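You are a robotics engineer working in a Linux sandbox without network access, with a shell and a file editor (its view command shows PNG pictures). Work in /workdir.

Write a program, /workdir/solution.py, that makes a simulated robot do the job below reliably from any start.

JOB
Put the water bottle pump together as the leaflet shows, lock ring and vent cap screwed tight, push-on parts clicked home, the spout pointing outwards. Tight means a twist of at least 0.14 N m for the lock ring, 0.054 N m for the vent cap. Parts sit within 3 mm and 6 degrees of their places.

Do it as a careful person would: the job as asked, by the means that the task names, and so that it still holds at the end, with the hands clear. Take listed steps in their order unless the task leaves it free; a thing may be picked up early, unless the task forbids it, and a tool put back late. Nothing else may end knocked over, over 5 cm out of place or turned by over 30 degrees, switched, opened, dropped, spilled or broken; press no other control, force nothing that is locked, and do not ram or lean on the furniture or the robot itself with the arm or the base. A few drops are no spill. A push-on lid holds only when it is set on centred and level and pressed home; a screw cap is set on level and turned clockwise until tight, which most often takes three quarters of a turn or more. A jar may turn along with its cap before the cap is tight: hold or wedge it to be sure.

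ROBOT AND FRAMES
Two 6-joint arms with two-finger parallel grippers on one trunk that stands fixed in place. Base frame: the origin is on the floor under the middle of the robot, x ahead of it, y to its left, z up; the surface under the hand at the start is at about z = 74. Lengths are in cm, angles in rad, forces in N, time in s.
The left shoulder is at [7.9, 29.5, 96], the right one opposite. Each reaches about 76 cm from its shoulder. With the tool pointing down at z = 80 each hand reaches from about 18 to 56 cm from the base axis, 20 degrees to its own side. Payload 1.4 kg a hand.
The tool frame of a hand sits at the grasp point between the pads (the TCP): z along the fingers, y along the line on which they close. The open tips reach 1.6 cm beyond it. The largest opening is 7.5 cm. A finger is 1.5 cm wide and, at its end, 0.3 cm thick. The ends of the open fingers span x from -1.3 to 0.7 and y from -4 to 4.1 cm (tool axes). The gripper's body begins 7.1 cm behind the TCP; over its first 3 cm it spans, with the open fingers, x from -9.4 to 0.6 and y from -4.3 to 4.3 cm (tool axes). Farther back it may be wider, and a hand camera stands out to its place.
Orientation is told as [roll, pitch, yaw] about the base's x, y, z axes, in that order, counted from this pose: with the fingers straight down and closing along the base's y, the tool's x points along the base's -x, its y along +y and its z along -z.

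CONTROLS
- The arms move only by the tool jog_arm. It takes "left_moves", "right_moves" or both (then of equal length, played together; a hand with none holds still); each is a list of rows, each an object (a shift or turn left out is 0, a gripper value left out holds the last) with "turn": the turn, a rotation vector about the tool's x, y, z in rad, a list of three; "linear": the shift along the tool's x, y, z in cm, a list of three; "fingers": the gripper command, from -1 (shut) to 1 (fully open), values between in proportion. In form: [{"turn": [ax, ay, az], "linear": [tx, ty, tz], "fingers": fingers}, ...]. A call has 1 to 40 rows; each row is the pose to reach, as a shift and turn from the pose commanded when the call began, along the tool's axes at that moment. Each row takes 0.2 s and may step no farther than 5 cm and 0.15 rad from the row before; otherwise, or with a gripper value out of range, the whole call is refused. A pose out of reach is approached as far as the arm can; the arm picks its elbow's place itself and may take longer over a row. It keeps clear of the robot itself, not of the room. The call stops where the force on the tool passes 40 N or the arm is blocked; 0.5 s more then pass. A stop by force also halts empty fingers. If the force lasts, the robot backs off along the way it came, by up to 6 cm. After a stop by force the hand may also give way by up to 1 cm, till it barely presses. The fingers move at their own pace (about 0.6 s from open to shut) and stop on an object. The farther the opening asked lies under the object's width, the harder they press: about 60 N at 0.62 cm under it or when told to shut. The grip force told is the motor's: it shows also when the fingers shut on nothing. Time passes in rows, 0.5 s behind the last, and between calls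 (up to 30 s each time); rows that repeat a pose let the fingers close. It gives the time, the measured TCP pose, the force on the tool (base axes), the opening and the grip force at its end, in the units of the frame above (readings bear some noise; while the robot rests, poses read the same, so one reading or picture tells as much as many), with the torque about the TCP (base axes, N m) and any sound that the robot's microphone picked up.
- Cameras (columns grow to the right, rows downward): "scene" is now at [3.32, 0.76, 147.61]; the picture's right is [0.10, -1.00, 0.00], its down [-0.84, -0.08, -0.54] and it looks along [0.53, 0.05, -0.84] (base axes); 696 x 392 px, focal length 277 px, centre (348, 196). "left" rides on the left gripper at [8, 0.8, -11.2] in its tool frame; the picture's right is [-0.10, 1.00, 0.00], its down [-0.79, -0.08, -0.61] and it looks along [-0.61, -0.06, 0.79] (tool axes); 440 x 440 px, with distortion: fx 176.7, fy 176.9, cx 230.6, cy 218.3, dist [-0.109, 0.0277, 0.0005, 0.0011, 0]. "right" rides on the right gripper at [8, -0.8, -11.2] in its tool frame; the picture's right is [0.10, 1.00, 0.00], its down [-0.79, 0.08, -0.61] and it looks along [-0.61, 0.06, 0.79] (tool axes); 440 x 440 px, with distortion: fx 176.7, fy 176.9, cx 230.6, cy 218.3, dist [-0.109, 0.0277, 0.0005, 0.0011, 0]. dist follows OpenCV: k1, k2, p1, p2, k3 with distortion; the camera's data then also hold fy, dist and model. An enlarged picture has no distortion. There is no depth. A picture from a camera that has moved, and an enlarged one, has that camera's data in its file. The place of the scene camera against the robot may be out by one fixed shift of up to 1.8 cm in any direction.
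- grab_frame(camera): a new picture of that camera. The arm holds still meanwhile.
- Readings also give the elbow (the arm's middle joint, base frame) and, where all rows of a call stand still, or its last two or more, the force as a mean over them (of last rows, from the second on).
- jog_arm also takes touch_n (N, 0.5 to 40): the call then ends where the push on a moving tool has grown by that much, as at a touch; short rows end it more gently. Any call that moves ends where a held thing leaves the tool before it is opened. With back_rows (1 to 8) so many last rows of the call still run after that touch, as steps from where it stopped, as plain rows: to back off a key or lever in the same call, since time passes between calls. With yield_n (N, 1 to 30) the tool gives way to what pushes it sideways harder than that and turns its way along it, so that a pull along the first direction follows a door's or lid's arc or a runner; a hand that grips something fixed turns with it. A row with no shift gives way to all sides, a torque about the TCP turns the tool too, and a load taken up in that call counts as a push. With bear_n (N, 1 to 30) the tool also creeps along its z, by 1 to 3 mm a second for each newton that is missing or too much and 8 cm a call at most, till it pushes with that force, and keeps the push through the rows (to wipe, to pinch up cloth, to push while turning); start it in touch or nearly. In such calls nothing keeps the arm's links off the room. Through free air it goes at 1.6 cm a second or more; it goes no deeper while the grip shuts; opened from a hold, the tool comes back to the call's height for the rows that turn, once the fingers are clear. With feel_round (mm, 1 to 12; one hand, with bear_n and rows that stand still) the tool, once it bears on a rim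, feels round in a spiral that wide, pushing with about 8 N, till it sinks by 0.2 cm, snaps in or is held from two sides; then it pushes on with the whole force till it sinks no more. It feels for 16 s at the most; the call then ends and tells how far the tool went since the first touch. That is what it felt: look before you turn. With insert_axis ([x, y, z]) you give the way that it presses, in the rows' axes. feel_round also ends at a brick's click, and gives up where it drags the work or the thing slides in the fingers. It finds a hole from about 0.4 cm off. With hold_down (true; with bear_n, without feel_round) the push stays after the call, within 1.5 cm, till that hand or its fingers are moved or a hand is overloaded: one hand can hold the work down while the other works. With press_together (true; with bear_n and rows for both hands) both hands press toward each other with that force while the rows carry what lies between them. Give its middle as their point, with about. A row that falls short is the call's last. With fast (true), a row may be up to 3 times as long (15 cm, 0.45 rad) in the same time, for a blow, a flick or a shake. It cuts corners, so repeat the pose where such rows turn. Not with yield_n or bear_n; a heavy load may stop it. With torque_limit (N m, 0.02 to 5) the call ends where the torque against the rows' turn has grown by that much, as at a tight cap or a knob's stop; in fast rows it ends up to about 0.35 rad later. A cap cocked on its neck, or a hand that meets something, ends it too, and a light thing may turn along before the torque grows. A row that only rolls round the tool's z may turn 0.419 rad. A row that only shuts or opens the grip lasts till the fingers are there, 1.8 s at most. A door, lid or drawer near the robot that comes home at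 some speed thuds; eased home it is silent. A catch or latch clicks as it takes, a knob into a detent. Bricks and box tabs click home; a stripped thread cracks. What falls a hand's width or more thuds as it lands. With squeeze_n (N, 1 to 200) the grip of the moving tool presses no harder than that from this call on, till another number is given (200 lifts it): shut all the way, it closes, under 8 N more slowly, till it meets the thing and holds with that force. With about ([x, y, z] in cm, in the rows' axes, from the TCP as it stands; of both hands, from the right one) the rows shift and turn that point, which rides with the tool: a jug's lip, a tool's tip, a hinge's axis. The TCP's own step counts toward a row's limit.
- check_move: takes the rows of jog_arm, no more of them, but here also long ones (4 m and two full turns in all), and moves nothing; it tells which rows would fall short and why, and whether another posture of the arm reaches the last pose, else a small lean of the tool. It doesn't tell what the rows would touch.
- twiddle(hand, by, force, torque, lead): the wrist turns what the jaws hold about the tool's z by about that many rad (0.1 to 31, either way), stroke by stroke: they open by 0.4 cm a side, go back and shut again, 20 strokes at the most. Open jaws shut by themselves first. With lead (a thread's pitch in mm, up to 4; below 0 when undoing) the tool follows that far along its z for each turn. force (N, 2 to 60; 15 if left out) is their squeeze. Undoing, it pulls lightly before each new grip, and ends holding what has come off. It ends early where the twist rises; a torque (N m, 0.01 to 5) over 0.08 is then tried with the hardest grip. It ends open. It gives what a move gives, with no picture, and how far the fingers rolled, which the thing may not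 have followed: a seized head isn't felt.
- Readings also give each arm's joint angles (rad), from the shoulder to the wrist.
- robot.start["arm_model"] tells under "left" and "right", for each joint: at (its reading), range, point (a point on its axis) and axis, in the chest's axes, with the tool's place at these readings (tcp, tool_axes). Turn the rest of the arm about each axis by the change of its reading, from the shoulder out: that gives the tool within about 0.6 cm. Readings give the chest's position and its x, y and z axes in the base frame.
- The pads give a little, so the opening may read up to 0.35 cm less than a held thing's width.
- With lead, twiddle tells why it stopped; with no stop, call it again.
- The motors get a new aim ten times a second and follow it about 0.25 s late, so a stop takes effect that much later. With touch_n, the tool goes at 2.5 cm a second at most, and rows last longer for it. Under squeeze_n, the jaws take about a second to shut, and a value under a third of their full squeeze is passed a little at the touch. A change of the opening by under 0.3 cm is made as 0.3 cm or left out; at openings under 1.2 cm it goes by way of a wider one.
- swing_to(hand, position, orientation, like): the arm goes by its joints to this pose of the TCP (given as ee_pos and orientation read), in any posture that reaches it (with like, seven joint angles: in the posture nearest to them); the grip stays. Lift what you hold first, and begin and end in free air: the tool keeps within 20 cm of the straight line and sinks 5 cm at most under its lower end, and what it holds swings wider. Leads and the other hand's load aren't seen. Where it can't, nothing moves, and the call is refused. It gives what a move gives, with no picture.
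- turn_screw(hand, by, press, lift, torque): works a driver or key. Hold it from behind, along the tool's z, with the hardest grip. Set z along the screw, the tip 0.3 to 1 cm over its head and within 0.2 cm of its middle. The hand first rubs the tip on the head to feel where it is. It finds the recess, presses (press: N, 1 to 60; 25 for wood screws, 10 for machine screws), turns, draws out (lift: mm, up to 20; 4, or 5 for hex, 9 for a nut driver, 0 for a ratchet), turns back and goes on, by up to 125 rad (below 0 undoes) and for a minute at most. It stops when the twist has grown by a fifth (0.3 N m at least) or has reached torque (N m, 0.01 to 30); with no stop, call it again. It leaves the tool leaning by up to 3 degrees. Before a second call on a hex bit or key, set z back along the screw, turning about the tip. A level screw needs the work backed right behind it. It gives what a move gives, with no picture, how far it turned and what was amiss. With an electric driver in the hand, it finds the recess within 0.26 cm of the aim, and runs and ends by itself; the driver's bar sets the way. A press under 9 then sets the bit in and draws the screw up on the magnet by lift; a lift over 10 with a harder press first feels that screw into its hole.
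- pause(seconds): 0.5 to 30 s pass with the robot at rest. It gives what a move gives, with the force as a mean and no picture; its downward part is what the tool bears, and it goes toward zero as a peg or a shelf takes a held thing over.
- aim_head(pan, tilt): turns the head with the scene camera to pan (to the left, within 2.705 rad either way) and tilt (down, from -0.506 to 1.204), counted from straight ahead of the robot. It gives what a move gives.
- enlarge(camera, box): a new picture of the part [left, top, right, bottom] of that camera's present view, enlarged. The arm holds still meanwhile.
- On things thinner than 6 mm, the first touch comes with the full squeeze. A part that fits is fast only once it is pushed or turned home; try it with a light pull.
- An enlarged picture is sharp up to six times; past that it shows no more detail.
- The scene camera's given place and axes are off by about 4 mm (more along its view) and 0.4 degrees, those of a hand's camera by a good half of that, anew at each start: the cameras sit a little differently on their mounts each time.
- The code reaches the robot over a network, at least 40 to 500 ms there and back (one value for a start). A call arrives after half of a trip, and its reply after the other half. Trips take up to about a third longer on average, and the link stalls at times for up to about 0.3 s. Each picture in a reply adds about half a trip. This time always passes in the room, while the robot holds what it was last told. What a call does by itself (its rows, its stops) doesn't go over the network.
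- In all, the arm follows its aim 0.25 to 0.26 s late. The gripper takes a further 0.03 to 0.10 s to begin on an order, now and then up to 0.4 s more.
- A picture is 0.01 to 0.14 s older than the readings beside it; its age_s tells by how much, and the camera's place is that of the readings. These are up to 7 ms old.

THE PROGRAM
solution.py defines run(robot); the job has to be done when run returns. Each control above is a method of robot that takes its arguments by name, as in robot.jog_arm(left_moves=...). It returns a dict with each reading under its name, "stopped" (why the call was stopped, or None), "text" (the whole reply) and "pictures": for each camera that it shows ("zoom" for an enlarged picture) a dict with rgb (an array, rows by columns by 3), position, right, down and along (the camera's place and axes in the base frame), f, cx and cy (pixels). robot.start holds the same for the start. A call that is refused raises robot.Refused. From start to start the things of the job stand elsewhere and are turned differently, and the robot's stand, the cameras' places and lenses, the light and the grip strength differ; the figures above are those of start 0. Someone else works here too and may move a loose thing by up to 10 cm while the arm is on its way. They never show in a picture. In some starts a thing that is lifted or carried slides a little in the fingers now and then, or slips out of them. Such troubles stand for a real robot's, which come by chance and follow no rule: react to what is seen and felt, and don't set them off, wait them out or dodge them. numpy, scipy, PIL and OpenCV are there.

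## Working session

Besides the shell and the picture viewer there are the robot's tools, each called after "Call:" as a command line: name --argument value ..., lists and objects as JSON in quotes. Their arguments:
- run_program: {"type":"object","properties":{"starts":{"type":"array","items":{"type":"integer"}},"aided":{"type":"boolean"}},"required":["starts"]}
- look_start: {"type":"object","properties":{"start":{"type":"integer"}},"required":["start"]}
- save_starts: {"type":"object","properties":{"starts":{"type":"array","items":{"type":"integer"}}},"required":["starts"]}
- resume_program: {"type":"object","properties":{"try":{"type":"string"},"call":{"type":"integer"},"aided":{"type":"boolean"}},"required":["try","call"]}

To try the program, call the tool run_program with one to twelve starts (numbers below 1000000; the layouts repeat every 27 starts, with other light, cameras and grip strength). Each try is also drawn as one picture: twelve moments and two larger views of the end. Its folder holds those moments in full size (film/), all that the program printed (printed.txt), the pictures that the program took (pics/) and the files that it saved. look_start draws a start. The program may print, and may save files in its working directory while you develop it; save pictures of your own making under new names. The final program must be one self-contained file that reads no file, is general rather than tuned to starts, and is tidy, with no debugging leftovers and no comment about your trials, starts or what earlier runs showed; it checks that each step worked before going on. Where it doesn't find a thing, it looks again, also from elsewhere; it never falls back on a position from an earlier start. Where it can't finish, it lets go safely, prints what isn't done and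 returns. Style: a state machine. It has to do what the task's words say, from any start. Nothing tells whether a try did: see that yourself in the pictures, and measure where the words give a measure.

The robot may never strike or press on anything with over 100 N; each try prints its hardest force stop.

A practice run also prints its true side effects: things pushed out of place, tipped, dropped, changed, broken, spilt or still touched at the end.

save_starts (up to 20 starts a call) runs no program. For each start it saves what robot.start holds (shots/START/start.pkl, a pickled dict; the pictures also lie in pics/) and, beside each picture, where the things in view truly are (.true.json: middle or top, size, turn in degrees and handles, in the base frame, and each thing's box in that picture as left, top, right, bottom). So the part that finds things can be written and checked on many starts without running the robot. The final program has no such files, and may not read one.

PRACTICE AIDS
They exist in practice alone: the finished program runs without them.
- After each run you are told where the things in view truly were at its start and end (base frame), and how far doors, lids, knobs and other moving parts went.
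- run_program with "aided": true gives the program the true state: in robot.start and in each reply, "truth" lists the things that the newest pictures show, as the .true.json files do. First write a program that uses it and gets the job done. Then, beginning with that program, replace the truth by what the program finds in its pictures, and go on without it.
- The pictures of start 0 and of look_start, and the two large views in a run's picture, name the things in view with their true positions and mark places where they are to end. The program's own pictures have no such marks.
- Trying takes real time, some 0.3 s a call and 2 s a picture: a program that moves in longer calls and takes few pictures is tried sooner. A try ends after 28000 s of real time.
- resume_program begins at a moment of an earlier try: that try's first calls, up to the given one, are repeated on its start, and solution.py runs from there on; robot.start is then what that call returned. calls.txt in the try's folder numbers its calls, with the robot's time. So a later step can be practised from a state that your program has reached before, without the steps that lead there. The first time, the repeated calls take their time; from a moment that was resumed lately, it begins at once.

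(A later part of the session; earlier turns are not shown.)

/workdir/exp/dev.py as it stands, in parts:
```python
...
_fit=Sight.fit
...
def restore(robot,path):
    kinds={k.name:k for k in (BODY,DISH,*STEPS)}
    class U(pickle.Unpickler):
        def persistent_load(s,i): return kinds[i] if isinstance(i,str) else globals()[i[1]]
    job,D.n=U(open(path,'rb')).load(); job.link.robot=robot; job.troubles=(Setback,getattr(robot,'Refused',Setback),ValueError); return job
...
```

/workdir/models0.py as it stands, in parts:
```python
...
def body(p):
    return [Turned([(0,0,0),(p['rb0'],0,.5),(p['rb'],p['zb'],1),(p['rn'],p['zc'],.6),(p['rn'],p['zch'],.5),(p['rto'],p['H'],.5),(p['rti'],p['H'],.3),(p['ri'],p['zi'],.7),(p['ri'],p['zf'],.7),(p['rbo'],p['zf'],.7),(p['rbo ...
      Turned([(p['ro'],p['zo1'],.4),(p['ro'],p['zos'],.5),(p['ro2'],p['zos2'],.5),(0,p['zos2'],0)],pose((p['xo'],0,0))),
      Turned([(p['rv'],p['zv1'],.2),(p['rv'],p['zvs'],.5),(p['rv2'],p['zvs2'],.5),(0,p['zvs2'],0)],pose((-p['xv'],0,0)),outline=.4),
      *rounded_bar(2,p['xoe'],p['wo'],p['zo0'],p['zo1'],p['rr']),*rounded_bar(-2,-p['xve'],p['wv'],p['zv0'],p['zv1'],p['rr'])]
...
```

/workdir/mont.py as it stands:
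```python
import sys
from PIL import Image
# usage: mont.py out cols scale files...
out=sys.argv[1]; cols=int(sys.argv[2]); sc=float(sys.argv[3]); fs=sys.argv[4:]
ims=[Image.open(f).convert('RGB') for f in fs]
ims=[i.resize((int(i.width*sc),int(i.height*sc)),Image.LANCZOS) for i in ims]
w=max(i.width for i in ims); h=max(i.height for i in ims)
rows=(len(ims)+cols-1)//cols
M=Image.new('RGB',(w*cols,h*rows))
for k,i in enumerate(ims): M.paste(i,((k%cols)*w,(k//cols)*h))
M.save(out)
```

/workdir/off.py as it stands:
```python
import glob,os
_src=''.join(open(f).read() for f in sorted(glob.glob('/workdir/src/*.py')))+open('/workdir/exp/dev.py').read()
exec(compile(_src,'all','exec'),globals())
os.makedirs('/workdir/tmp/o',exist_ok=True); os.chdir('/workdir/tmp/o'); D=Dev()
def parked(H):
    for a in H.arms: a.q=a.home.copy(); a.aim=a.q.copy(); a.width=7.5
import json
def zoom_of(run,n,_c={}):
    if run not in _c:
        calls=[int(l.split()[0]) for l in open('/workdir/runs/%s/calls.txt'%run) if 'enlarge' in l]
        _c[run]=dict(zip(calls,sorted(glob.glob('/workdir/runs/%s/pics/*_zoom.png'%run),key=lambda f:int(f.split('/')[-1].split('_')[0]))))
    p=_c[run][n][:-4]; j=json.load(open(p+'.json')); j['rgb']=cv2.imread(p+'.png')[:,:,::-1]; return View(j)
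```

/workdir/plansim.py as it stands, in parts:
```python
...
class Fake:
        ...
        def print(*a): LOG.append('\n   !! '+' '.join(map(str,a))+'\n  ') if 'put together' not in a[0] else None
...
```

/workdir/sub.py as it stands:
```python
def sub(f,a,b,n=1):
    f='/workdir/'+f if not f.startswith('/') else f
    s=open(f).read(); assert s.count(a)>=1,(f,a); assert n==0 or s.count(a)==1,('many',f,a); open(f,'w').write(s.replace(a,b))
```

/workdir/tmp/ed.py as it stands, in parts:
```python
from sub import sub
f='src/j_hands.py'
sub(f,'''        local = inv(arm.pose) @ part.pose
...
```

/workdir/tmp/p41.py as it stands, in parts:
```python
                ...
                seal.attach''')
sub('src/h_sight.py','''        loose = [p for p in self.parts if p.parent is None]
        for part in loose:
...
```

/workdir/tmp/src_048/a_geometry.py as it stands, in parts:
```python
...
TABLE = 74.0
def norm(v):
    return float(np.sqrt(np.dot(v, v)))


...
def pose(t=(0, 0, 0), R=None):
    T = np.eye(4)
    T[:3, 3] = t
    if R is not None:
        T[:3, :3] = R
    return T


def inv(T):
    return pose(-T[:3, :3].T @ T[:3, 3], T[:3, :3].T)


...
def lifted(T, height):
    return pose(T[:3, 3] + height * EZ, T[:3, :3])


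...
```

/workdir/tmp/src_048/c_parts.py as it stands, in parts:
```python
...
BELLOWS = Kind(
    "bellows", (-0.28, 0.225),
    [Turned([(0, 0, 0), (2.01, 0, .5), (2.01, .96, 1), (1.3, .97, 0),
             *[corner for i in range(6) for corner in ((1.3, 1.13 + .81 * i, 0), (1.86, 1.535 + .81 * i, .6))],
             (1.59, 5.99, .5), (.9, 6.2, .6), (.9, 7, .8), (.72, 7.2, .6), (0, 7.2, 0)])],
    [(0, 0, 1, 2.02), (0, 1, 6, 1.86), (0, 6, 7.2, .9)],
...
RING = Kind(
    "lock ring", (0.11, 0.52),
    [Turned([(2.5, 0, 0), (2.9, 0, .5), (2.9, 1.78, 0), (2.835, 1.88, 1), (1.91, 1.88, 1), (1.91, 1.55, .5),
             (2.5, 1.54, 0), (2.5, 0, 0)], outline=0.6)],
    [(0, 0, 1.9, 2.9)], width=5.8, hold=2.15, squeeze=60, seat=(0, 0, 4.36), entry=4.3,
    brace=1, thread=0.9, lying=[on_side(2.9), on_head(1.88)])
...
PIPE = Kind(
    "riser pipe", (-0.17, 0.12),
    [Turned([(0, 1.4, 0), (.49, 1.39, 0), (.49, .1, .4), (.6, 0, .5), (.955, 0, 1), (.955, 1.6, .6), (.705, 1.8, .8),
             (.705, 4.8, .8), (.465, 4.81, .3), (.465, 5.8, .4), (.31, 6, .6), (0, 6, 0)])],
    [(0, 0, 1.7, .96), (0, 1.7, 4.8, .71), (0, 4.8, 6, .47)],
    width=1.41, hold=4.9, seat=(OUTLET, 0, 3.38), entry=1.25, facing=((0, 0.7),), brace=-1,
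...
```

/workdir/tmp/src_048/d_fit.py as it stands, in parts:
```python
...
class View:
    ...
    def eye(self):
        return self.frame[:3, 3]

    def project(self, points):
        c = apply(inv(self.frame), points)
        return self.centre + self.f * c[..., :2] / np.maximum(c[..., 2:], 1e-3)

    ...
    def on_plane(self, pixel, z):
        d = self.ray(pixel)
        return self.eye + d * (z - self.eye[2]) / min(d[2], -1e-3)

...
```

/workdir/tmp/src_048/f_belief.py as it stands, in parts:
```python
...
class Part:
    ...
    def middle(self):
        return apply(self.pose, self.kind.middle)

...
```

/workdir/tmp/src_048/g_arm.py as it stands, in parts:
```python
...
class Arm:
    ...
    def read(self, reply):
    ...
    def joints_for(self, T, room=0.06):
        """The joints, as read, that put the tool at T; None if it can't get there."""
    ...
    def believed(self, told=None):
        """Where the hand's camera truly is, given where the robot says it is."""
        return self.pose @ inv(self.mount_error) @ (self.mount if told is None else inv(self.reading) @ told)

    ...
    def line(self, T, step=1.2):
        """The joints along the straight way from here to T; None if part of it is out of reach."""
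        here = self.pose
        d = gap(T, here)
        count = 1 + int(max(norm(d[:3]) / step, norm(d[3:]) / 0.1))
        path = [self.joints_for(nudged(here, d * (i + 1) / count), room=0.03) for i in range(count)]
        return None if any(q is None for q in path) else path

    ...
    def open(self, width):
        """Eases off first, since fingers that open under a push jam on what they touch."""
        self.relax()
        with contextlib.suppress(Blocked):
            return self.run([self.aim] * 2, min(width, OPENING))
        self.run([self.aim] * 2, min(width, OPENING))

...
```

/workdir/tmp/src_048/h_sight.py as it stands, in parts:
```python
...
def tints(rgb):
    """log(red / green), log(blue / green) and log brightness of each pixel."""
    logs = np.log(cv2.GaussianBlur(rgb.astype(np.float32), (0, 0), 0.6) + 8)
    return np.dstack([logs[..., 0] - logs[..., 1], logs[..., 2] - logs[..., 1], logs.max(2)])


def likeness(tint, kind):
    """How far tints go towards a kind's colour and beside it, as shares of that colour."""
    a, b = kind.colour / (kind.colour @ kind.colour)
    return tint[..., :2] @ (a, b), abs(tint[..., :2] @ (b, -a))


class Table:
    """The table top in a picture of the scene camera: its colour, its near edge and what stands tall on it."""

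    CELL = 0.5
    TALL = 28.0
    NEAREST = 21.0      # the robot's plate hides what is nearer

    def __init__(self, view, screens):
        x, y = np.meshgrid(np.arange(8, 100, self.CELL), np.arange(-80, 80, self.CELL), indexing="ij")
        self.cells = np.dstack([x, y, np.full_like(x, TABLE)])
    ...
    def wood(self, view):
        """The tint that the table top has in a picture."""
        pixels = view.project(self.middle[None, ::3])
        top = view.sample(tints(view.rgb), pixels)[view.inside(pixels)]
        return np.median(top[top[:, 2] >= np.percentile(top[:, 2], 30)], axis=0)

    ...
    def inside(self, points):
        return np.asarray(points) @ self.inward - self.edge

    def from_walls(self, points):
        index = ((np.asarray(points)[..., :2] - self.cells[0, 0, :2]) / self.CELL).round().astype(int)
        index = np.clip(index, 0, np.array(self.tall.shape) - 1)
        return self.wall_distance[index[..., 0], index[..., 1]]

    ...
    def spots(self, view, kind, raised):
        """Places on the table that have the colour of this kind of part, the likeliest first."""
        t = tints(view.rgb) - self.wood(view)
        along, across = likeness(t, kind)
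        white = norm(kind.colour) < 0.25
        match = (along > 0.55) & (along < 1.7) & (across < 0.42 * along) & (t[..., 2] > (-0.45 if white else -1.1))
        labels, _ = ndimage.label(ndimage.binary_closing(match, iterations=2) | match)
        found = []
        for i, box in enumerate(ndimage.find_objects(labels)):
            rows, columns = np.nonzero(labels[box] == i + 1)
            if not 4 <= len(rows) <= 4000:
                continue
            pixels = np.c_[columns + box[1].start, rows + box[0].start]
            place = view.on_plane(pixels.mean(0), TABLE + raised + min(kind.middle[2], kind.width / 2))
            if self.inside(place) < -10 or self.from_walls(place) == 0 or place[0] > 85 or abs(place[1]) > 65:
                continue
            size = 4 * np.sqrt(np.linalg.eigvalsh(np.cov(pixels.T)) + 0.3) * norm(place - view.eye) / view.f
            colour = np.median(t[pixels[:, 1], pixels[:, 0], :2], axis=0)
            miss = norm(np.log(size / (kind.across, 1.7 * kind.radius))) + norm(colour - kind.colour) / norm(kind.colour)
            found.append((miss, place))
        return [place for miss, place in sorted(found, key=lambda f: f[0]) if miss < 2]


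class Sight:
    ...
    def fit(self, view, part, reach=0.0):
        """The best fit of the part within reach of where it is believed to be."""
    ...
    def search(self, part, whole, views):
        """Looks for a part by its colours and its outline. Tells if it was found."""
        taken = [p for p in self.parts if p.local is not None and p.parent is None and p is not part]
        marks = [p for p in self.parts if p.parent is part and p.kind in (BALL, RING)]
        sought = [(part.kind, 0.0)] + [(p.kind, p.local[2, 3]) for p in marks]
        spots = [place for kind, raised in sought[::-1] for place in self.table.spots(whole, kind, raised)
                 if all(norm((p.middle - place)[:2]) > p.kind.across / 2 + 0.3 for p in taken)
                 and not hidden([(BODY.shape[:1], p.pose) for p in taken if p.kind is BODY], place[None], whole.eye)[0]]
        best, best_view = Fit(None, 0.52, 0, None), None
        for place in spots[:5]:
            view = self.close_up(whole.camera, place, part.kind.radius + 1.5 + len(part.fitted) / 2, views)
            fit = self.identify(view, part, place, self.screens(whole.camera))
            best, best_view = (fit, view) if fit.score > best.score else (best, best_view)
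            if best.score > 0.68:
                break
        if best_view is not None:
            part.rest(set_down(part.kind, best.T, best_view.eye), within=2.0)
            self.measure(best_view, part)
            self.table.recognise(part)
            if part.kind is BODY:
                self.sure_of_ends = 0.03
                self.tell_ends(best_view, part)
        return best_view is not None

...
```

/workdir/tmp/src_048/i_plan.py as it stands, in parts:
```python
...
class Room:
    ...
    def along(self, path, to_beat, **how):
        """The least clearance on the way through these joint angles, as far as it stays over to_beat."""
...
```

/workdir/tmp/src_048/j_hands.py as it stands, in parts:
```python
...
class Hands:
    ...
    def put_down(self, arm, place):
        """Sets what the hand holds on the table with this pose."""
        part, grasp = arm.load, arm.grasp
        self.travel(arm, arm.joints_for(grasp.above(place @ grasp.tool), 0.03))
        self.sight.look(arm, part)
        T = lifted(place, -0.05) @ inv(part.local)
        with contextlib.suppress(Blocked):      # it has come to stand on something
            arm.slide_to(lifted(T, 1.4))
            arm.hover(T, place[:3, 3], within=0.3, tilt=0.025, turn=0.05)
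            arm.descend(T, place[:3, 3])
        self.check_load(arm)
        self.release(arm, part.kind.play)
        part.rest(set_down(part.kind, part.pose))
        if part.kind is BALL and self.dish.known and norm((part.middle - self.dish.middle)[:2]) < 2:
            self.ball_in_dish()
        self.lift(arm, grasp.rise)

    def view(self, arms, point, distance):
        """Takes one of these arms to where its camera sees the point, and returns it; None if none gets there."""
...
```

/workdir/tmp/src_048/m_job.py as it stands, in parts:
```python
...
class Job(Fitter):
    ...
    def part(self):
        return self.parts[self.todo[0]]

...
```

View /workdir/tmp/m.png

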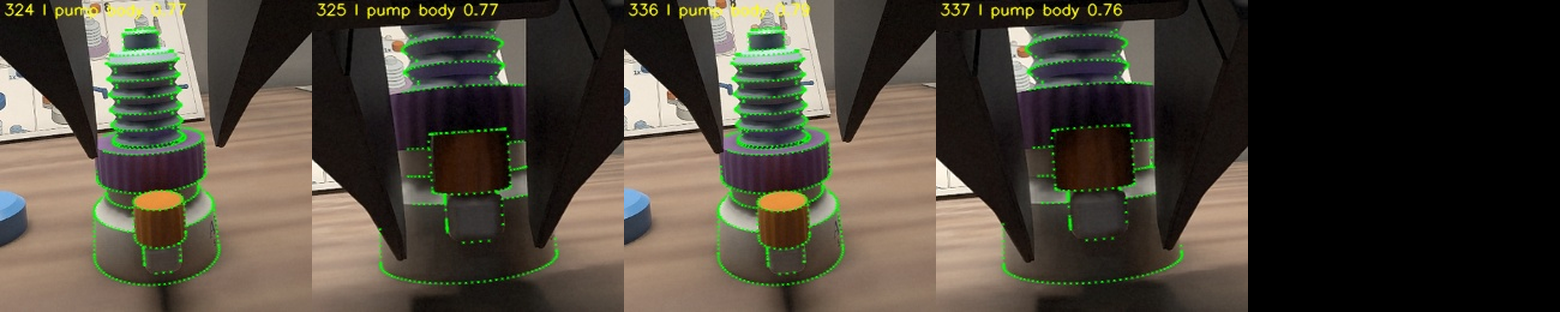

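```bash
cd /workdir && cat > tmp/t.py <<'E'
exec(open('/workdir/off.py').read())
run='048_start60'
H=restore(None,'/workdir/runs/%s/cp/908_survey.pkl'%run); S=H.sight; p=H.parts[PIPE]
whole=zoom_of(run,909); whole.camera=S.head; whole.frame=S.head.believed(whole.told)
print(S.table.spots(whole,PIPE,0), S.table.from_walls(np.array([69.2,11.6,74.8])))
u=whole.project(np.array([69.2,11.6,74.8])); print(u, whole.size)
t=tints(whole.rgb)-S.table.wood(whole); along,across=likeness(t,PIPE)
match=(along > 0.55) & (along < 1.7) & (across < 0.42 * along) & (t[..., 2] > -0.45)
x,y=u.astype(int); box=np.s_[y-30:y+30,x-45:x+45]
a=cv2.resize(whole.rgb[box][:,:,::-1],None,fx=6,fy=6); b=cv2.resize(np.dstack([match[box]]*3).astype(np.uint8)*255,None,fx=6,fy=6,interpolation=0)
cv2.imwrite('/workdir/tmp/m.png',np.hstack([a,b]))
print(along[y-4:y+5,x-6:x+7].round(1)); print(t[y-4:y+5,x-6:x+7,2].round(1))
E
python tmp/t.py
```

```text
[array([40.86, 12.3 , 74.7 ]), array([ 44.09, -22.02,  74.7 ]), array([ 42.82, -49.94,  74.7 ]), array([ 41.71, -22.18,  74.7 ]), array([ 61.96, -53.62,  74.7 ]), array([ 53.38, -47.28,  74.7 ]), array([51.22, 14.26, 74.7 ]), array([43.26, -0.11, 74.7 ]), array([42.32, -2.12, 74.7 ]), array([ 39.16, -23.36,  74.7 ]), array([40.24, -2.93, 74.7 ]), array([40.39,  2.69, 74.7 ]), array([ 43.56, -20.  ,  74.7 ]), array([ 38.4 , -25.36,  74.7 ]), array([42.29,  2.17, 74.7 ])] 5.0
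[314.37 136.56] [696 392]
[[ 1.1  1.1  1.   0.7  0.2  0.  -0.  -0.1 -0.1 -0.  -0.1 -0.1 -0.1]
 [ 1.1  1.1  1.1  0.9  0.6  0.2  0.   0.  -0.  -0.  -0.1 -0.1 -0.1]
 [ 1.1  1.1  1.1  1.   0.9  0.6  0.3  0.1 -0.  -0.  -0.1 -0.1 -0.1]
 [ 1.   1.   1.   1.1  1.   0.9  0.7  0.5  0.2  0.  -0.  -0.  -0. ]
 [ 0.7  0.7  0.8  1.   1.1  1.1  1.   0.9  0.7  0.4  0.1  0.   0. ]
 [ 0.  -0.   0.3  0.6  0.9  1.   1.1  1.1  1.   0.8  0.5  0.1  0.1]
 [-0.1 -0.1  0.   0.1  0.4  0.7  1.   1.1  1.1  1.   0.8  0.4  0.2]
 [-0.1 -0.1 -0.1 -0.1  0.1  0.2  0.5  0.8  1.   1.1  1.1  0.9  0.5]
 [-0.1 -0.2 -0.2 -0.1 -0.   0.1  0.2  0.4  0.6  0.8  1.   1.   0.8]]
[[ 0.6  0.6  0.5  0.2 -0.1 -0.1 -0.1 -0.1 -0.1 -0.1 -0.1 -0.1 -0.1]
 [ 0.6  0.6  0.5  0.4  0.1 -0.1 -0.1 -0.  -0.  -0.  -0.  -0.  -0.1]
 [ 0.6  0.5  0.3  0.3  0.2  0.  -0.  -0.  -0.  -0.  -0.   0.   0. ]
 [ 0.4  0.3  0.3  0.4  0.4  0.3  0.2  0.  -0.  -0.  -0.   0.   0. ]
 [ 0.  -0.1 -0.1  0.1  0.4  0.5  0.4  0.3  0.1 -0.1 -0.1 -0.   0. ]
 [-0.4 -0.5 -0.5 -0.3 -0.   0.2  0.4  0.5  0.4  0.2 -0.  -0.1 -0. ]
 [-0.3 -0.3 -0.4 -0.5 -0.4 -0.2  0.   0.3  0.5  0.4  0.1 -0.2 -0.1]
 [-0.2 -0.2 -0.3 -0.3 -0.3 -0.4 -0.3 -0.1  0.2  0.3  0.4  0.2 -0. ]
 [-0.1 -0.1 -0.2 -0.2 -0.2 -0.2 -0.3 -0.3 -0.3 -0.2  0.3  0.4  0.2]]
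```

View /workdir/tmp/m.png

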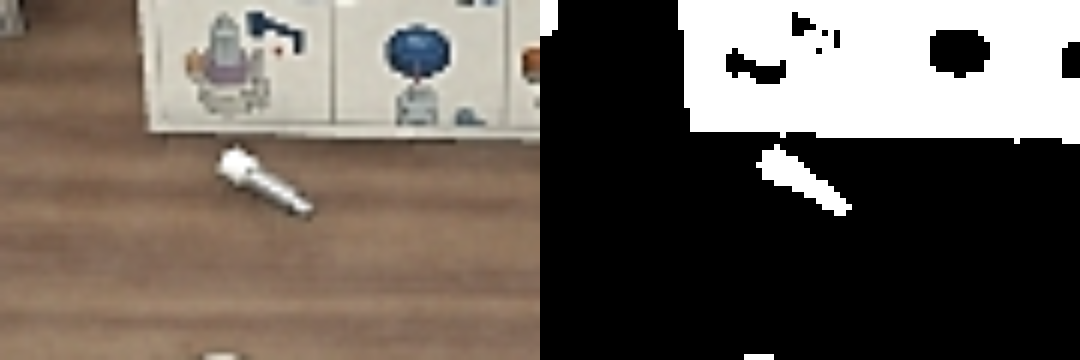

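```bash
cd /workdir && cat > tmp/p.py <<'E'
from sub import sub
sub('src/h_sight.py','''        labels, _ = ndimage.label(ndimage.binary_closing(match, iterations=2) | match)
        found = []
        for i, box in enumerate(ndimage.find_objects(labels)):
            rows, columns = np.nonzero(labels[box] == i + 1)
            if not 4 <= len(rows) <= 4000:
                continue
            pixels = np.c_[columns + box[1].start, rows + box[0].start]
            place = view.on_plane(pixels.mean(0), TABLE + raised + min(kind.middle[2], kind.width / 2))
            if self.inside(place) < -10 or self.from_walls(place) == 0 or place[0] > 85 or abs(place[1]) > 65:
                continue
''','''        joined = list(patches(ndimage.binary_closing(match, iterations=2) | match))
        large = np.zeros_like(match)        # a part may have run together with something big of its colour
        for pixels in joined:
            large[pixels[:, 1], pixels[:, 0]] = len(pixels) > (2.5 * kind.radius * view.f / (view.eye[2] - TABLE)) ** 2
        found = []
        for pixels in (*joined, *patches(ndimage.binary_opening(match & large))):
            place = view.on_plane(pixels.mean(0), TABLE + raised + min(kind.middle[2], kind.width / 2))
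            beyond = self.inside(place) < -10 or self.from_walls(place) == 0 or place[0] > 85 or abs(place[1]) > 65
            if beyond or not 4 <= len(pixels) <= 4000 or norm((place - view.eye)[:2]) > 1.6 * (view.eye[2] - TABLE):
                continue
''')
sub('src/h_sight.py','''class Table:
''','''def patches(mask):
    """The pixels (column, row) of each connected patch."""
    labels, _ = ndimage.label(mask)
    for i, box in enumerate(ndimage.find_objects(labels)):
        yield np.argwhere(labels[box] == i + 1)[:, ::-1] + (box[1].start, box[0].start)


class Table:
''')
sub('src/h_sight.py','''            best, best_view = (fit, view) if fit.score > best.score else (best, best_view)
''','''            if fit.score > max(best.score, 0.65 * (abs(place[1]) > 42)):        # out there, other things lie about
                best, best_view = fit, view
''')
E
PYTHONPATH=.:$PYTHONPATH python tmp/p.py; python tmp/t.py | head -1;  DROP='let_go|station|  hover|fit#.* s (dish|press|pump|spout)' W=150 ./cl.sh 048_start57 800 960 | head -90
```

```text
[array([69.74, 12.44, 74.7 ]), array([40.86, 12.3 , 74.7 ]), array([ 44.09, -22.02,  74.7 ]), array([ 42.82, -49.94,  74.7 ]), array([ 41.71, -22.18,  74.7 ]), array([ 61.96, -53.62,  74.7 ]), array([ 53.38, -47.28,  74.7 ]), array([51.22, 14.26, 74.7 ]), array([43.26, -0.11, 74.7 ]), array([42.32, -2.12, 74.7 ]), array([ 39.16, -23.36,  74.7 ]), array([40.24, -2.93, 74.7 ]), array([40.39,  2.69, 74.7 ]), array([ 43.56, -20.  ,  74.7 ]), array([ 38.4 , -25.36,  74.7 ]), array([42.29,  2.17, 74.7 ])] 5.0
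801 fit#263 r pump body 0.68 410 [-0.08  0.02  0.08] [0.2 0.3 0.1]
802 fit#264 r riser pipe 0.76 243 [-0.06  0.04  0.02] [ 0.2 -0.3 -0. ]
802 inspect right riser pipe -> True
802 off seat 0.02 -0.10 0.006 clicked True
802 STATE advance riser pipe
807 STATE survey spout
813 STATE fetch spout
813 move spout 
813 take spout right 0.50
815 fit#269 r spout 0.82 223 [ 0.03 -0.03 -0.03] [ 0.   0.5 -0.3]
818 fit#270 r spout 0.80 326 [ 0.01 -0.07  0.04] [-0.2  0.5 -0. ]
819 descend [-0.06  0.09  0.03 -0.05 -0.38  0.54] F [-0. -1.  4. -1.  3. -3.]
821 put_down right 
823 fit#271 r spout 0.86 211 [0.   0.02 0.84] [13.4 -5.6  0.7]
823 TROUBLE Setback("the right arm can't go straight there") slide_to < put_down < move < <genexpr> < bring < fetch
823 STATE recover spout
829 put_away right
829 put_down right 
831 fit#275 r spout 0.88 205 [ 0.23 -0.08  0.06] [-0.4 -0.5  0.7]
834 descend [-0.32 -0.15  0.08 -0.34  0.51 -0.11] F [ -3.  -1.   6.  16. -13.  -5.]
838 STATE survey spout
843 STATE fetch spout
843 move spout 
843 take spout right 0.50
845 fit#280 r spout 0.84 222 [ 0.01 -0.   -0.02] [ 0.2  0.4 -0.1]
848 fit#281 r spout 0.79 328 [ 0.01 -0.08  0.08] [-0.3  0.3  0.1]
849 descend [-0.16  0.06  0.02 -0.1  -0.14  0.35] F [ 0. -1.  5. -1. 10. -4.]
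851 put_down right 
853 fit#282 r spout 0.55 216 [0.63 0.3  0.07] [ 5.9 -7.8 -2.7]
853 TROUBLE Setback("the right arm can't go straight there") slide_to < put_down < move < <genexpr> < bring < fetch
853 STATE recover spout
859 put_away right
859 put_down right 
861 fit#286 r spout 0.48 184 [ 0.15 -0.16 -0.18] [10.  -0.3  1.4]
866 descend [-0.09 -0.09  0.14 -0.08 -0.08 -0.3 ] F [ -5.  -3.   8.  22. -18.   2.]
870 STATE survey spout
875 search spout   -> True
875 STATE fetch spout
875 move spout 
875 take spout right 0.54
877 fit#291 r spout 0.84 242 [-0.12  0.02  0.01] [ 0.4  0.2 -0. ]
880 fit#292 r spout 0.76 306 [ 0.01  0.03 -0.01] [ 0.2  0.2 -0.1]
886 descend [-0.01  0.06  0.02 -0.22 -0.69  0.05] F [-1. -0.  4.  0.  3. -3.]
888 put_down right 
890 fit#293 r spout 0.79 240 [0.14 0.11 0.77] [12.8 -5.3  0.3]
890 TROUBLE Setback("the right arm can't go straight there") slide_to < put_down < move < <genexpr> < bring < fetch
890 STATE recover spout
896 put_away right
896 put_down right 
898 fit#297 r spout 0.85 190 [ 0.23 -0.25 -0.07] [-0.3 -0.6  0.6]
901 descend [-0.2  -0.15  0.01 -0.2   0.09 -0.32] F [ 0. -1.  3. -2.  2. -2.]
905 STATE survey spout
910 search spout   -> True
910 STATE fetch spout
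910 move spout 
910 take spout right 0.50
912 fit#302 r spout 0.82 246 [ 0.01 -0.02  0.01] [ 0.   0.3 -0.1]
915 fit#303 r spout 0.79 327 [-0.03 -0.07  0.07] [-0.2  0.5  0.1]
917 descend [ 0.04  0.1   0.02 -0.19 -0.39  0.24] F [-1. -1.  4.  2.  2. -4.]
919 put_down right 
921 fit#304 r spout 0.71 267 [0.13 0.09 0.89] [15.7 -4.5  1.4]
921 TROUBLE Setback("the right arm can't go straight there") slide_to < put_down < move < <genexpr> < bring < fetch
921 STATE recover spout
927 put_away right
927 put_down right 
929 fit#308 r spout 0.85 194 [ 0.4  -0.18 -0.2 ] [ 0.1 -2.   0. ]
932 descend [-0.15 -0.2  -0.1  -0.14  0.34 -0.56] F [-1.  0.  4. 11. -2.  5.]
936 STATE survey spout
941 search spout   -> True
941 STATE fetch spout
941 move spout 
941 take spout right 0.54
943 fit#313 r spout 0.81 235 [ 0.13 -0.11  0.03] [-0.1 -0.  -0.2]
946 fit#314 r spout 0.80 337 [ 0.02 -0.09  0.06] [-0.  -0.1  0.5]
949 descend [-0.04  0.09  0.09 -0.28 -0.03  0.11] F [-1. -0.  6.  0. -1.  0.]
951 put_down right 
953 fit#315 r spout 0.38 290 [0.32 0.07 0.62] [ 5.3 -4.   1.8]
957 descend [-0.03  0.21  0.01  0.1   0.   -0.15] F [-7. -9.  4. -2.  3. -7.]
960 STATE survey spout
```

```bash
cd /workdir && cat > tmp/p.py <<'E'
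from sub import sub
sub('src/j_hands.py','''        T = lifted(place, -0.05) @ inv(part.local)
''','''        T = lifted(place, -0.05) @ inv(part.local)
        if arm.joints_for(T) is None or arm.line(lifted(T, 1.4)) is None:       # the table will swing it back
            T = place @ grasp.tool
''')
E
PYTHONPATH=.:$PYTHONPATH python tmp/p.py; DROP='let_go|station|fit#.* s (dish|press|spout|riser|vent)' W=150 ./cl.sh 048_start62 345 440 | head -90; for r in runs/04[78]_start*; do echo -n "$(basename $r):$(awk '/STATE fit lock/{f=1} /STATE check lock/{f=0} f&&/ land /{n++} END{print n}' $r/log.txt) "; done
```

```text
345 hook left 
345 land left 
346 fit#179 l pump body 0.66 610 [ 0.09 -0.14 -0.04] [-0.3 -0.2  0.7]
347 fit#180 l lock ring 0.81 505 [ 0.29 -0.02  0.05] [-0.1 -0.4  0. ]
354 hover l 6 calls; miss [-0.    0.07  0.01] [0.  0.1 0.1] up 32 lag [ 5 19  6 -6  9  6]
355 fit#181 l pump body 0.66 564 [ 0.07 -0.14 -0.04] [-0.4 -0.1  0.4]
356 fit#182 l lock ring 0.80 540 [-0.4   0.12 -0.06] [ 0.2  0.4 -0.1]
357 fit#183 s pump body 0.72 549 [ 0.13 -0.02 -0.09] [ 0.2 -0.1  0.6]
358 fit#184 s lock ring 0.83 113 [ 0.08 -0.12 -0.05] [ 0.3 -0.4  0.1]
363 hover l 5 calls; miss [-0.06  0.07  0.03] [ 0.3  0.7 -1. ] up 23 lag [ 3 18  2 -1  9  2]
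364 fit#185 l pump body 0.70 551 [ 0.05 -0.11 -0.07] [-0.3 -0.1  0.4]
365 fit#186 l lock ring 0.79 537 [-0.09  0.06  0.09] [-0.2  0.3 -0.1]
365 hover l 0 calls; miss [-0.02  0.03  0.01] [ 0.3  0.5 -1. ] up 23 lag [ 3 18  2 -1  9  2]
366 descend [-0.08 -0.02 -0.08 -0.24 -0.33  0.81] F [-3.  1.  1. -1.  6. -3.]
369 fit#187 l pump body 0.61 450 [ 0.05 -0.06 -0.05] [-0.2 -0.1  0.4]
370 fit#188 l lock ring 0.80 543 [ 0.05 -0.01  0.1 ] [-0.1 -0.2  0. ]
371 land left 
372 fit#189 l pump body 0.68 542 [ 0.03  0.01 -0.03] [-0.3  0.2  0.3]
373 fit#190 l lock ring 0.79 530 [-0.23  0.08  0.06] [0.  0.6 0. ]
375 hover l 1 calls; miss [-0.02  0.03  0.01] [-0.1  0.1  0.4] up 26 lag [ 2 17  7 -3  7  9]
376 fit#191 l pump body 0.69 542 [ 0.07 -0.15 -0.04] [-0.5  0.2  0.3]
377 fit#192 l lock ring 0.80 523 [ 0.15 -0.08 -0.03] [-0.2 -0.2  0. ]
378 fit#193 s pump body 0.73 562 [ 0.07 -0.03 -0.05] [-0.1  0.2  0.3]
379 fit#194 s lock ring 0.83 113 [ 0.04 -0.08 -0.03] [ 0.3 -0.4  0.1]
381 hover l 2 calls; miss [-0.06 -0.04  0.02] [-0.  0.  0.] up 23 lag [ 5 15  7 -4  8  6]
382 fit#195 l pump body 0.68 544 [ 0.01 -0.06 -0.05] [-0.5  0.2  0.2]
383 fit#196 l lock ring 0.79 530 [-0.03  0.05  0.  ] [ 0. -0.  0.]
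383 hover l 0 calls; miss [-0.06 -0.06  0.02] [-0.1  0.1  0.2] up 22 lag [ 5 15  7 -4  8  6]
384 descend [ 0.05  0.04  0.06  0.02 -0.12 -0.28] F [-1.  0.  2. -2.  7.  3.]
387 fit#197 l pump body 0.73 473 [ 0.02 -0.03 -0.05] [-0.4  0.3  0.2]
388 fit#198 l lock ring 0.79 540 [-0.01  0.08  0.05] [ 0.1 -0.1  0. ]
389 land left 
390 fit#199 l pump body 0.69 541 [ 0.01 -0.02 -0.02] [-0.3  0.2  0.3]
391 fit#200 l lock ring 0.80 535 [-0.14  0.08  0.11] [0.  0.3 0. ]
400 hover l 8 calls; miss [-0.06  0.    0.02] [-0.1  0.1 -0.4] up 29 lag [ 5 18  5  0  7  2]
401 fit#201 l pump body 0.68 554 [ 0.06 -0.15 -0.06] [-0.5  0.2  0.3]
402 fit#202 l lock ring 0.80 526 [ 0.1  -0.05 -0.07] [-0.1 -0.2  0. ]
403 fit#203 s pump body 0.72 563 [ 0.06 -0.03 -0.04] [-0.1  0.3  0.2]
404 fit#204 s lock ring 0.82 114 [ 0.09 -0.11 -0.02] [ 0.3 -0.6  0.2]
405 hover l 1 calls; miss [ 0.03  0.02 -0.01] [-0.2  0.  -0.7] up 24 lag [ 5 18  4 -1  7  2]
406 fit#205 l pump body 0.69 544 [ 0.05 -0.07 -0.06] [-0.4  0.3  0.2]
407 fit#206 l lock ring 0.80 531 [ 0.04 -0.01  0.01] [-0. -0.  0.]
407 hover l 0 calls; miss [ 0.03  0.01 -0.01] [-0.3 -0.  -0.7] up 24 lag [ 5 18  4 -1  7  2]
408 descend [-0.06 -0.04  0.03  0.28  0.    0.54] F [-1.  1.  2. -2.  5. -5.]
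411 fit#207 l pump body 0.61 441 [ 0.01 -0.01 -0.04] [-0.3  0.2  0.2]
412 fit#208 l lock ring 0.79 537 [0.09 0.03 0.02] [ 0.1 -0.2  0. ]
413 land left 
414 fit#209 l pump body 0.68 517 [ 0.01 -0.04  0.01] [-0.4  0.3  0.2]
415 fit#210 l lock ring 0.78 535 [-0.2  -0.03  0.08] [ 0.   0.3 -0. ]
421 hover l 5 calls; miss [-0.02 -0.02  0.01] [-0.2 -0.6  0.6] up 28 lag [ 6 22  3 -1  7  5]
422 fit#211 l pump body 0.68 546 [ 0.04 -0.13 -0.07] [-0.5  0.3  0.2]
423 fit#212 l lock ring 0.79 525 [ 0.14 -0.02 -0.07] [-0.2 -0.1 -0. ]
424 fit#213 s pump body 0.72 559 [ 0.04 -0.03 -0.03] [-0.2  0.3  0.1]
425 fit#214 s lock ring 0.85 111 [ 0.02 -0.06 -0.03] [ 0.1 -0.3  0.1]
426 hover l 1 calls; miss [-0.01  0.04  0.  ] [-0.2 -0.7  0.7] up 24 lag [ 4 21  4 -3  5  5]
427 fit#215 l pump body 0.67 550 [ 0.01 -0.04 -0.05] [-0.5  0.3  0.1]
428 fit#216 l lock ring 0.80 541 [-0.    0.05  0.03] [ 0. -0.  0.]
428 hover l 0 calls; miss [-0.01  0.03  0.  ] [-0.2 -0.7  0.9] up 24 lag [ 4 21  4 -3  5  5]
429 descend [-0.02 -0.07  0.02  0.17  0.68 -0.89] F [-2.  0.  2. -5.  5. -3.]
432 fit#217 l pump body 0.75 434 [ 0.01 -0.03  0.01] [-0.4  0.3  0.3]
433 fit#218 l lock ring 0.81 497 [-0.04 -0.02  0.01] [ 0.  -0.1  0. ]
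434 TROUBLE Setback('the lock ring catches on the bellows') hook < set_on < fit
434 STATE recover lock ring
438 fit#219 s pump body 0.80 670 [ 0.02 -0.03 -0.01] [-0.2  0.3  0.1]
047_start39:1 047_start40:5 047_start46:2 047_start47:2 047_start48:1 047_start49:1 047_start52:1 047_start53:2 048_start54:1 048_start55:1 048_start56:1 048_start57:1 048_start58:2 048_start59:1 048_start60:1 048_start61:1 048_start62:9 048_start66:1 048_start67:1 048_start80:2 
```

```bash
cd /workdir && python mont.py tmp/m.png 6 0.85 runs/048_start62/ov/{185,186,187,188,197,198,207,208,217,218,183,184}.jpg; cat > tmp/t.py <<'E'
exec(open('/workdir/off.py').read())
import sys
for run,side in (('048_start62',0),):
  print([f.split('/')[-1] for f in sorted(glob.glob('/workdir/runs/%s/cp/*'%run),key=lambda f:int(f.split('/')[-1].split('_')[0])) if 290<int(f.split('/')[-1].split('_')[0])<620])
  for f in sorted(glob.glob('/workdir/runs/%s/cp/*_fit.pkl'%run)+glob.glob('/workdir/runs/%s/cp/*_recover.pkl'%run)):
    H=restore(None,f); b=H.parts[BELLOWS]
    if H.part.kind is RING: print(f[-16:],'body',H.body.pose[:3,3],np.degrees(H.body.pose[:2,2]),'bellows local',b.local[:3,3],np.degrees(b.local[:2,2]),'ring local',H.parts[RING].local[:3,3],np.degrees(H.parts[RING].local[:3,2]))
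  rec=pickle.load(open('/workdir/runs/%s/rec.pkl'%run,'rb'))
  for n,name,k,r,st in rec:
    if 365<=n<=371 or 384<=n<=389 or 408<=n<=413 or 429<=n<=434:
        aim,q,T=st[side]; print(n,name,'tcp',T[:3,3],'z',np.degrees(T[:2,2]).round(1),'F',r['left_ft_force'],'w',r['left_width'],'q',q,'lag',((aim-q)*1000).round(), r['stopped'])
E
python tmp/t.py
```

```text
['296_check.pkl', '302_survey.pkl', '309_fetch.pkl', '328_survey.pkl', '335_fetch.pkl', '344_fit.pkl', '434_recover.pkl', '453_survey.pkl', '459_fetch.pkl', '468_fit.pkl', '547_recover.pkl', '566_survey.pkl', '572_fetch.pkl', '581_fit.pkl', '603_check.pkl', '608_tighten.pkl']
2/cp/344_fit.pkl body [42.22 21.98 73.99] [ 0.01 -0.01] bellows local [ 0.02 -0.05  4.83] [-0.05  0.  ] ring local [-0.14 -0.01  2.03] [  1.05   0.36 -57.29]
/434_recover.pkl body [42.24 21.94 74.01] [0.12 0.13] bellows local [ 0.02 -0.05  4.83] [ 0.15 -0.07] ring local [0.02 0.01 2.  ] [  0.8    0.42 -57.29]
2/cp/468_fit.pkl body [42.29 21.96 74.01] [0.13 0.15] bellows local [ 0.02 -0.05  4.82] [ 0.14 -0.09] ring local [-0.09 -0.    2.1 ] [  0.38   0.16 -57.29]
/547_recover.pkl body [42.29 21.95 74.01] [0.23 0.23] bellows local [ 0.03 -0.05  4.82] [ 0.25 -0.2 ] ring local [-0.18  0.02  2.07] [  4.24  -0.3  -57.14]
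2/cp/581_fit.pkl body [42.29 21.94 74.01] [0.25 0.25] bellows local [ 0.03 -0.05  4.82] [ 0.25 -0.2 ] ring local [-0.12 -0.02  2.1 ] [  0.58   0.57 -57.29]
366 jog_arm tcp [42.22 22.38 85.45] z [ -2.8 -11.9] F [-3.2, 1.1, 1.0] w 5.69 q [ 0.18  0.65  1.47  1.1   1.38 -0.41] lag [ 2. 22.  1. -3.  9.  3.] None
367 jog_arm tcp [42.13 21.94 85.32] z [-0.7  0.3] F [-1.5, 0.3, 3.7] w 5.69 q [ 0.29  0.65  1.47  1.1   1.6  -0.41] lag [ 7. 20.  4. 22. 17.  6.] None
368 jog_arm tcp [42.34 22.02 85.26] z [-0.2  0.6] F [-4.1, 2.2, 4.5] w 5.69 q [ 0.29  0.65  1.47  1.09  1.61 -0.41] lag [  6.  36.   3. -20.   9.   6.] None
371 jog_arm tcp [42.15 22.1  87.53] z [-0.4  1. ] F [-0.8, 1.0, -3.4] w 5.69 q [ 0.29  0.62  1.43  1.17  1.61 -0.41] lag [  6. -29. -22.  28.   6.   7.] None
384 jog_arm tcp [42.37 22.43 85.55] z [ -3.1 -11.5] F [-1.0, 0.1, 2.0] w 5.69 q [ 0.18  0.66  1.45  1.11  1.39 -0.42] lag [ 4. 26.  7. -5.  9.  7.] None
385 jog_arm tcp [42.05 21.89 85.42] z [-1.5  0.4] F [-0.2, 1.3, 2.6] w 5.69 q [ 0.29  0.66  1.46  1.12  1.59 -0.42] lag [ 6. 23.  5. 25. 18.  8.] None
386 jog_arm tcp [42.44 21.82 85.31] z [-0.6  0.4] F [-1.3, 1.2, 3.5] w 5.69 q [ 0.29  0.66  1.45  1.1   1.6  -0.42] lag [  5.  31.   7. -21.  13.   8.] None
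389 jog_arm tcp [42.24 21.86 87.5 ] z [-1.   0.7] F [-1.3, 0.8, -3.5] w 5.69 q [ 0.29  0.64  1.41  1.18  1.6  -0.42] lag [  5. -31. -22.  28.   9.   8.] None
408 jog_arm tcp [42.33 22.3  85.5 ] z [ -3.1 -11.4] F [-0.7, 0.7, 2.3] w 5.69 q [ 0.18  0.66  1.46  1.11  1.39 -0.4 ] lag [ 3. 25.  3. -1.  7.  3.] None
409 jog_arm tcp [42.14 21.93 85.33] z [-1.3  0.1] F [-1.9, 1.8, 1.0] w 5.69 q [ 0.28  0.66  1.46  1.11  1.59 -0.4 ] lag [10. 23.  3. 22. 22.  7.] None
410 jog_arm tcp [42.28 21.93 85.27] z [-0.9  0.7] F [-2.8, 2.9, 3.5] w 5.69 q [ 0.29  0.66  1.46  1.1   1.6  -0.4 ] lag [  7.  35.   4. -26.   9.   5.] None
413 jog_arm tcp [42.03 22.05 87.47] z [-1.2  1. ] F [0.3, 0.8, -3.9] w 5.69 q [ 0.29  0.63  1.41  1.18  1.61 -0.4 ] lag [  7. -29. -26.  30.   5.   7.] None
429 jog_arm tcp [42.35 22.29 85.51] z [ -4.1 -11.3] F [-1.9, 0.5, 2.0] w 5.69 q [ 0.18  0.67  1.43  1.14  1.39 -0.42] lag [ 4. 25.  3. -3.  6.  4.] None
430 jog_arm tcp [42.02 21.98 85.36] z [-2.7  0.6] F [-3.1, 1.2, 2.1] w 5.69 q [ 0.28  0.68  1.43  1.15  1.59 -0.43] lag [10. 21.  4. 19. 18.  9.] None
431 jog_arm tcp [42.43 21.9  84.87] z [-2.   0.8] F [-1.0, 0.3, 2.3] w 5.69 q [ 0.29  0.69  1.43  1.12  1.6  -0.43] lag [  8.  26.   5. -16.  12.   8.] None
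434 jog_arm tcp [42.13 21.89 87.06] z [-2.6  0.9] F [-0.6, 0.5, -3.4] w 5.69 q [ 0.29  0.66  1.38  1.21  1.6  -0.43] lag [  7. -32. -21.  25.  13.   8.] None
```

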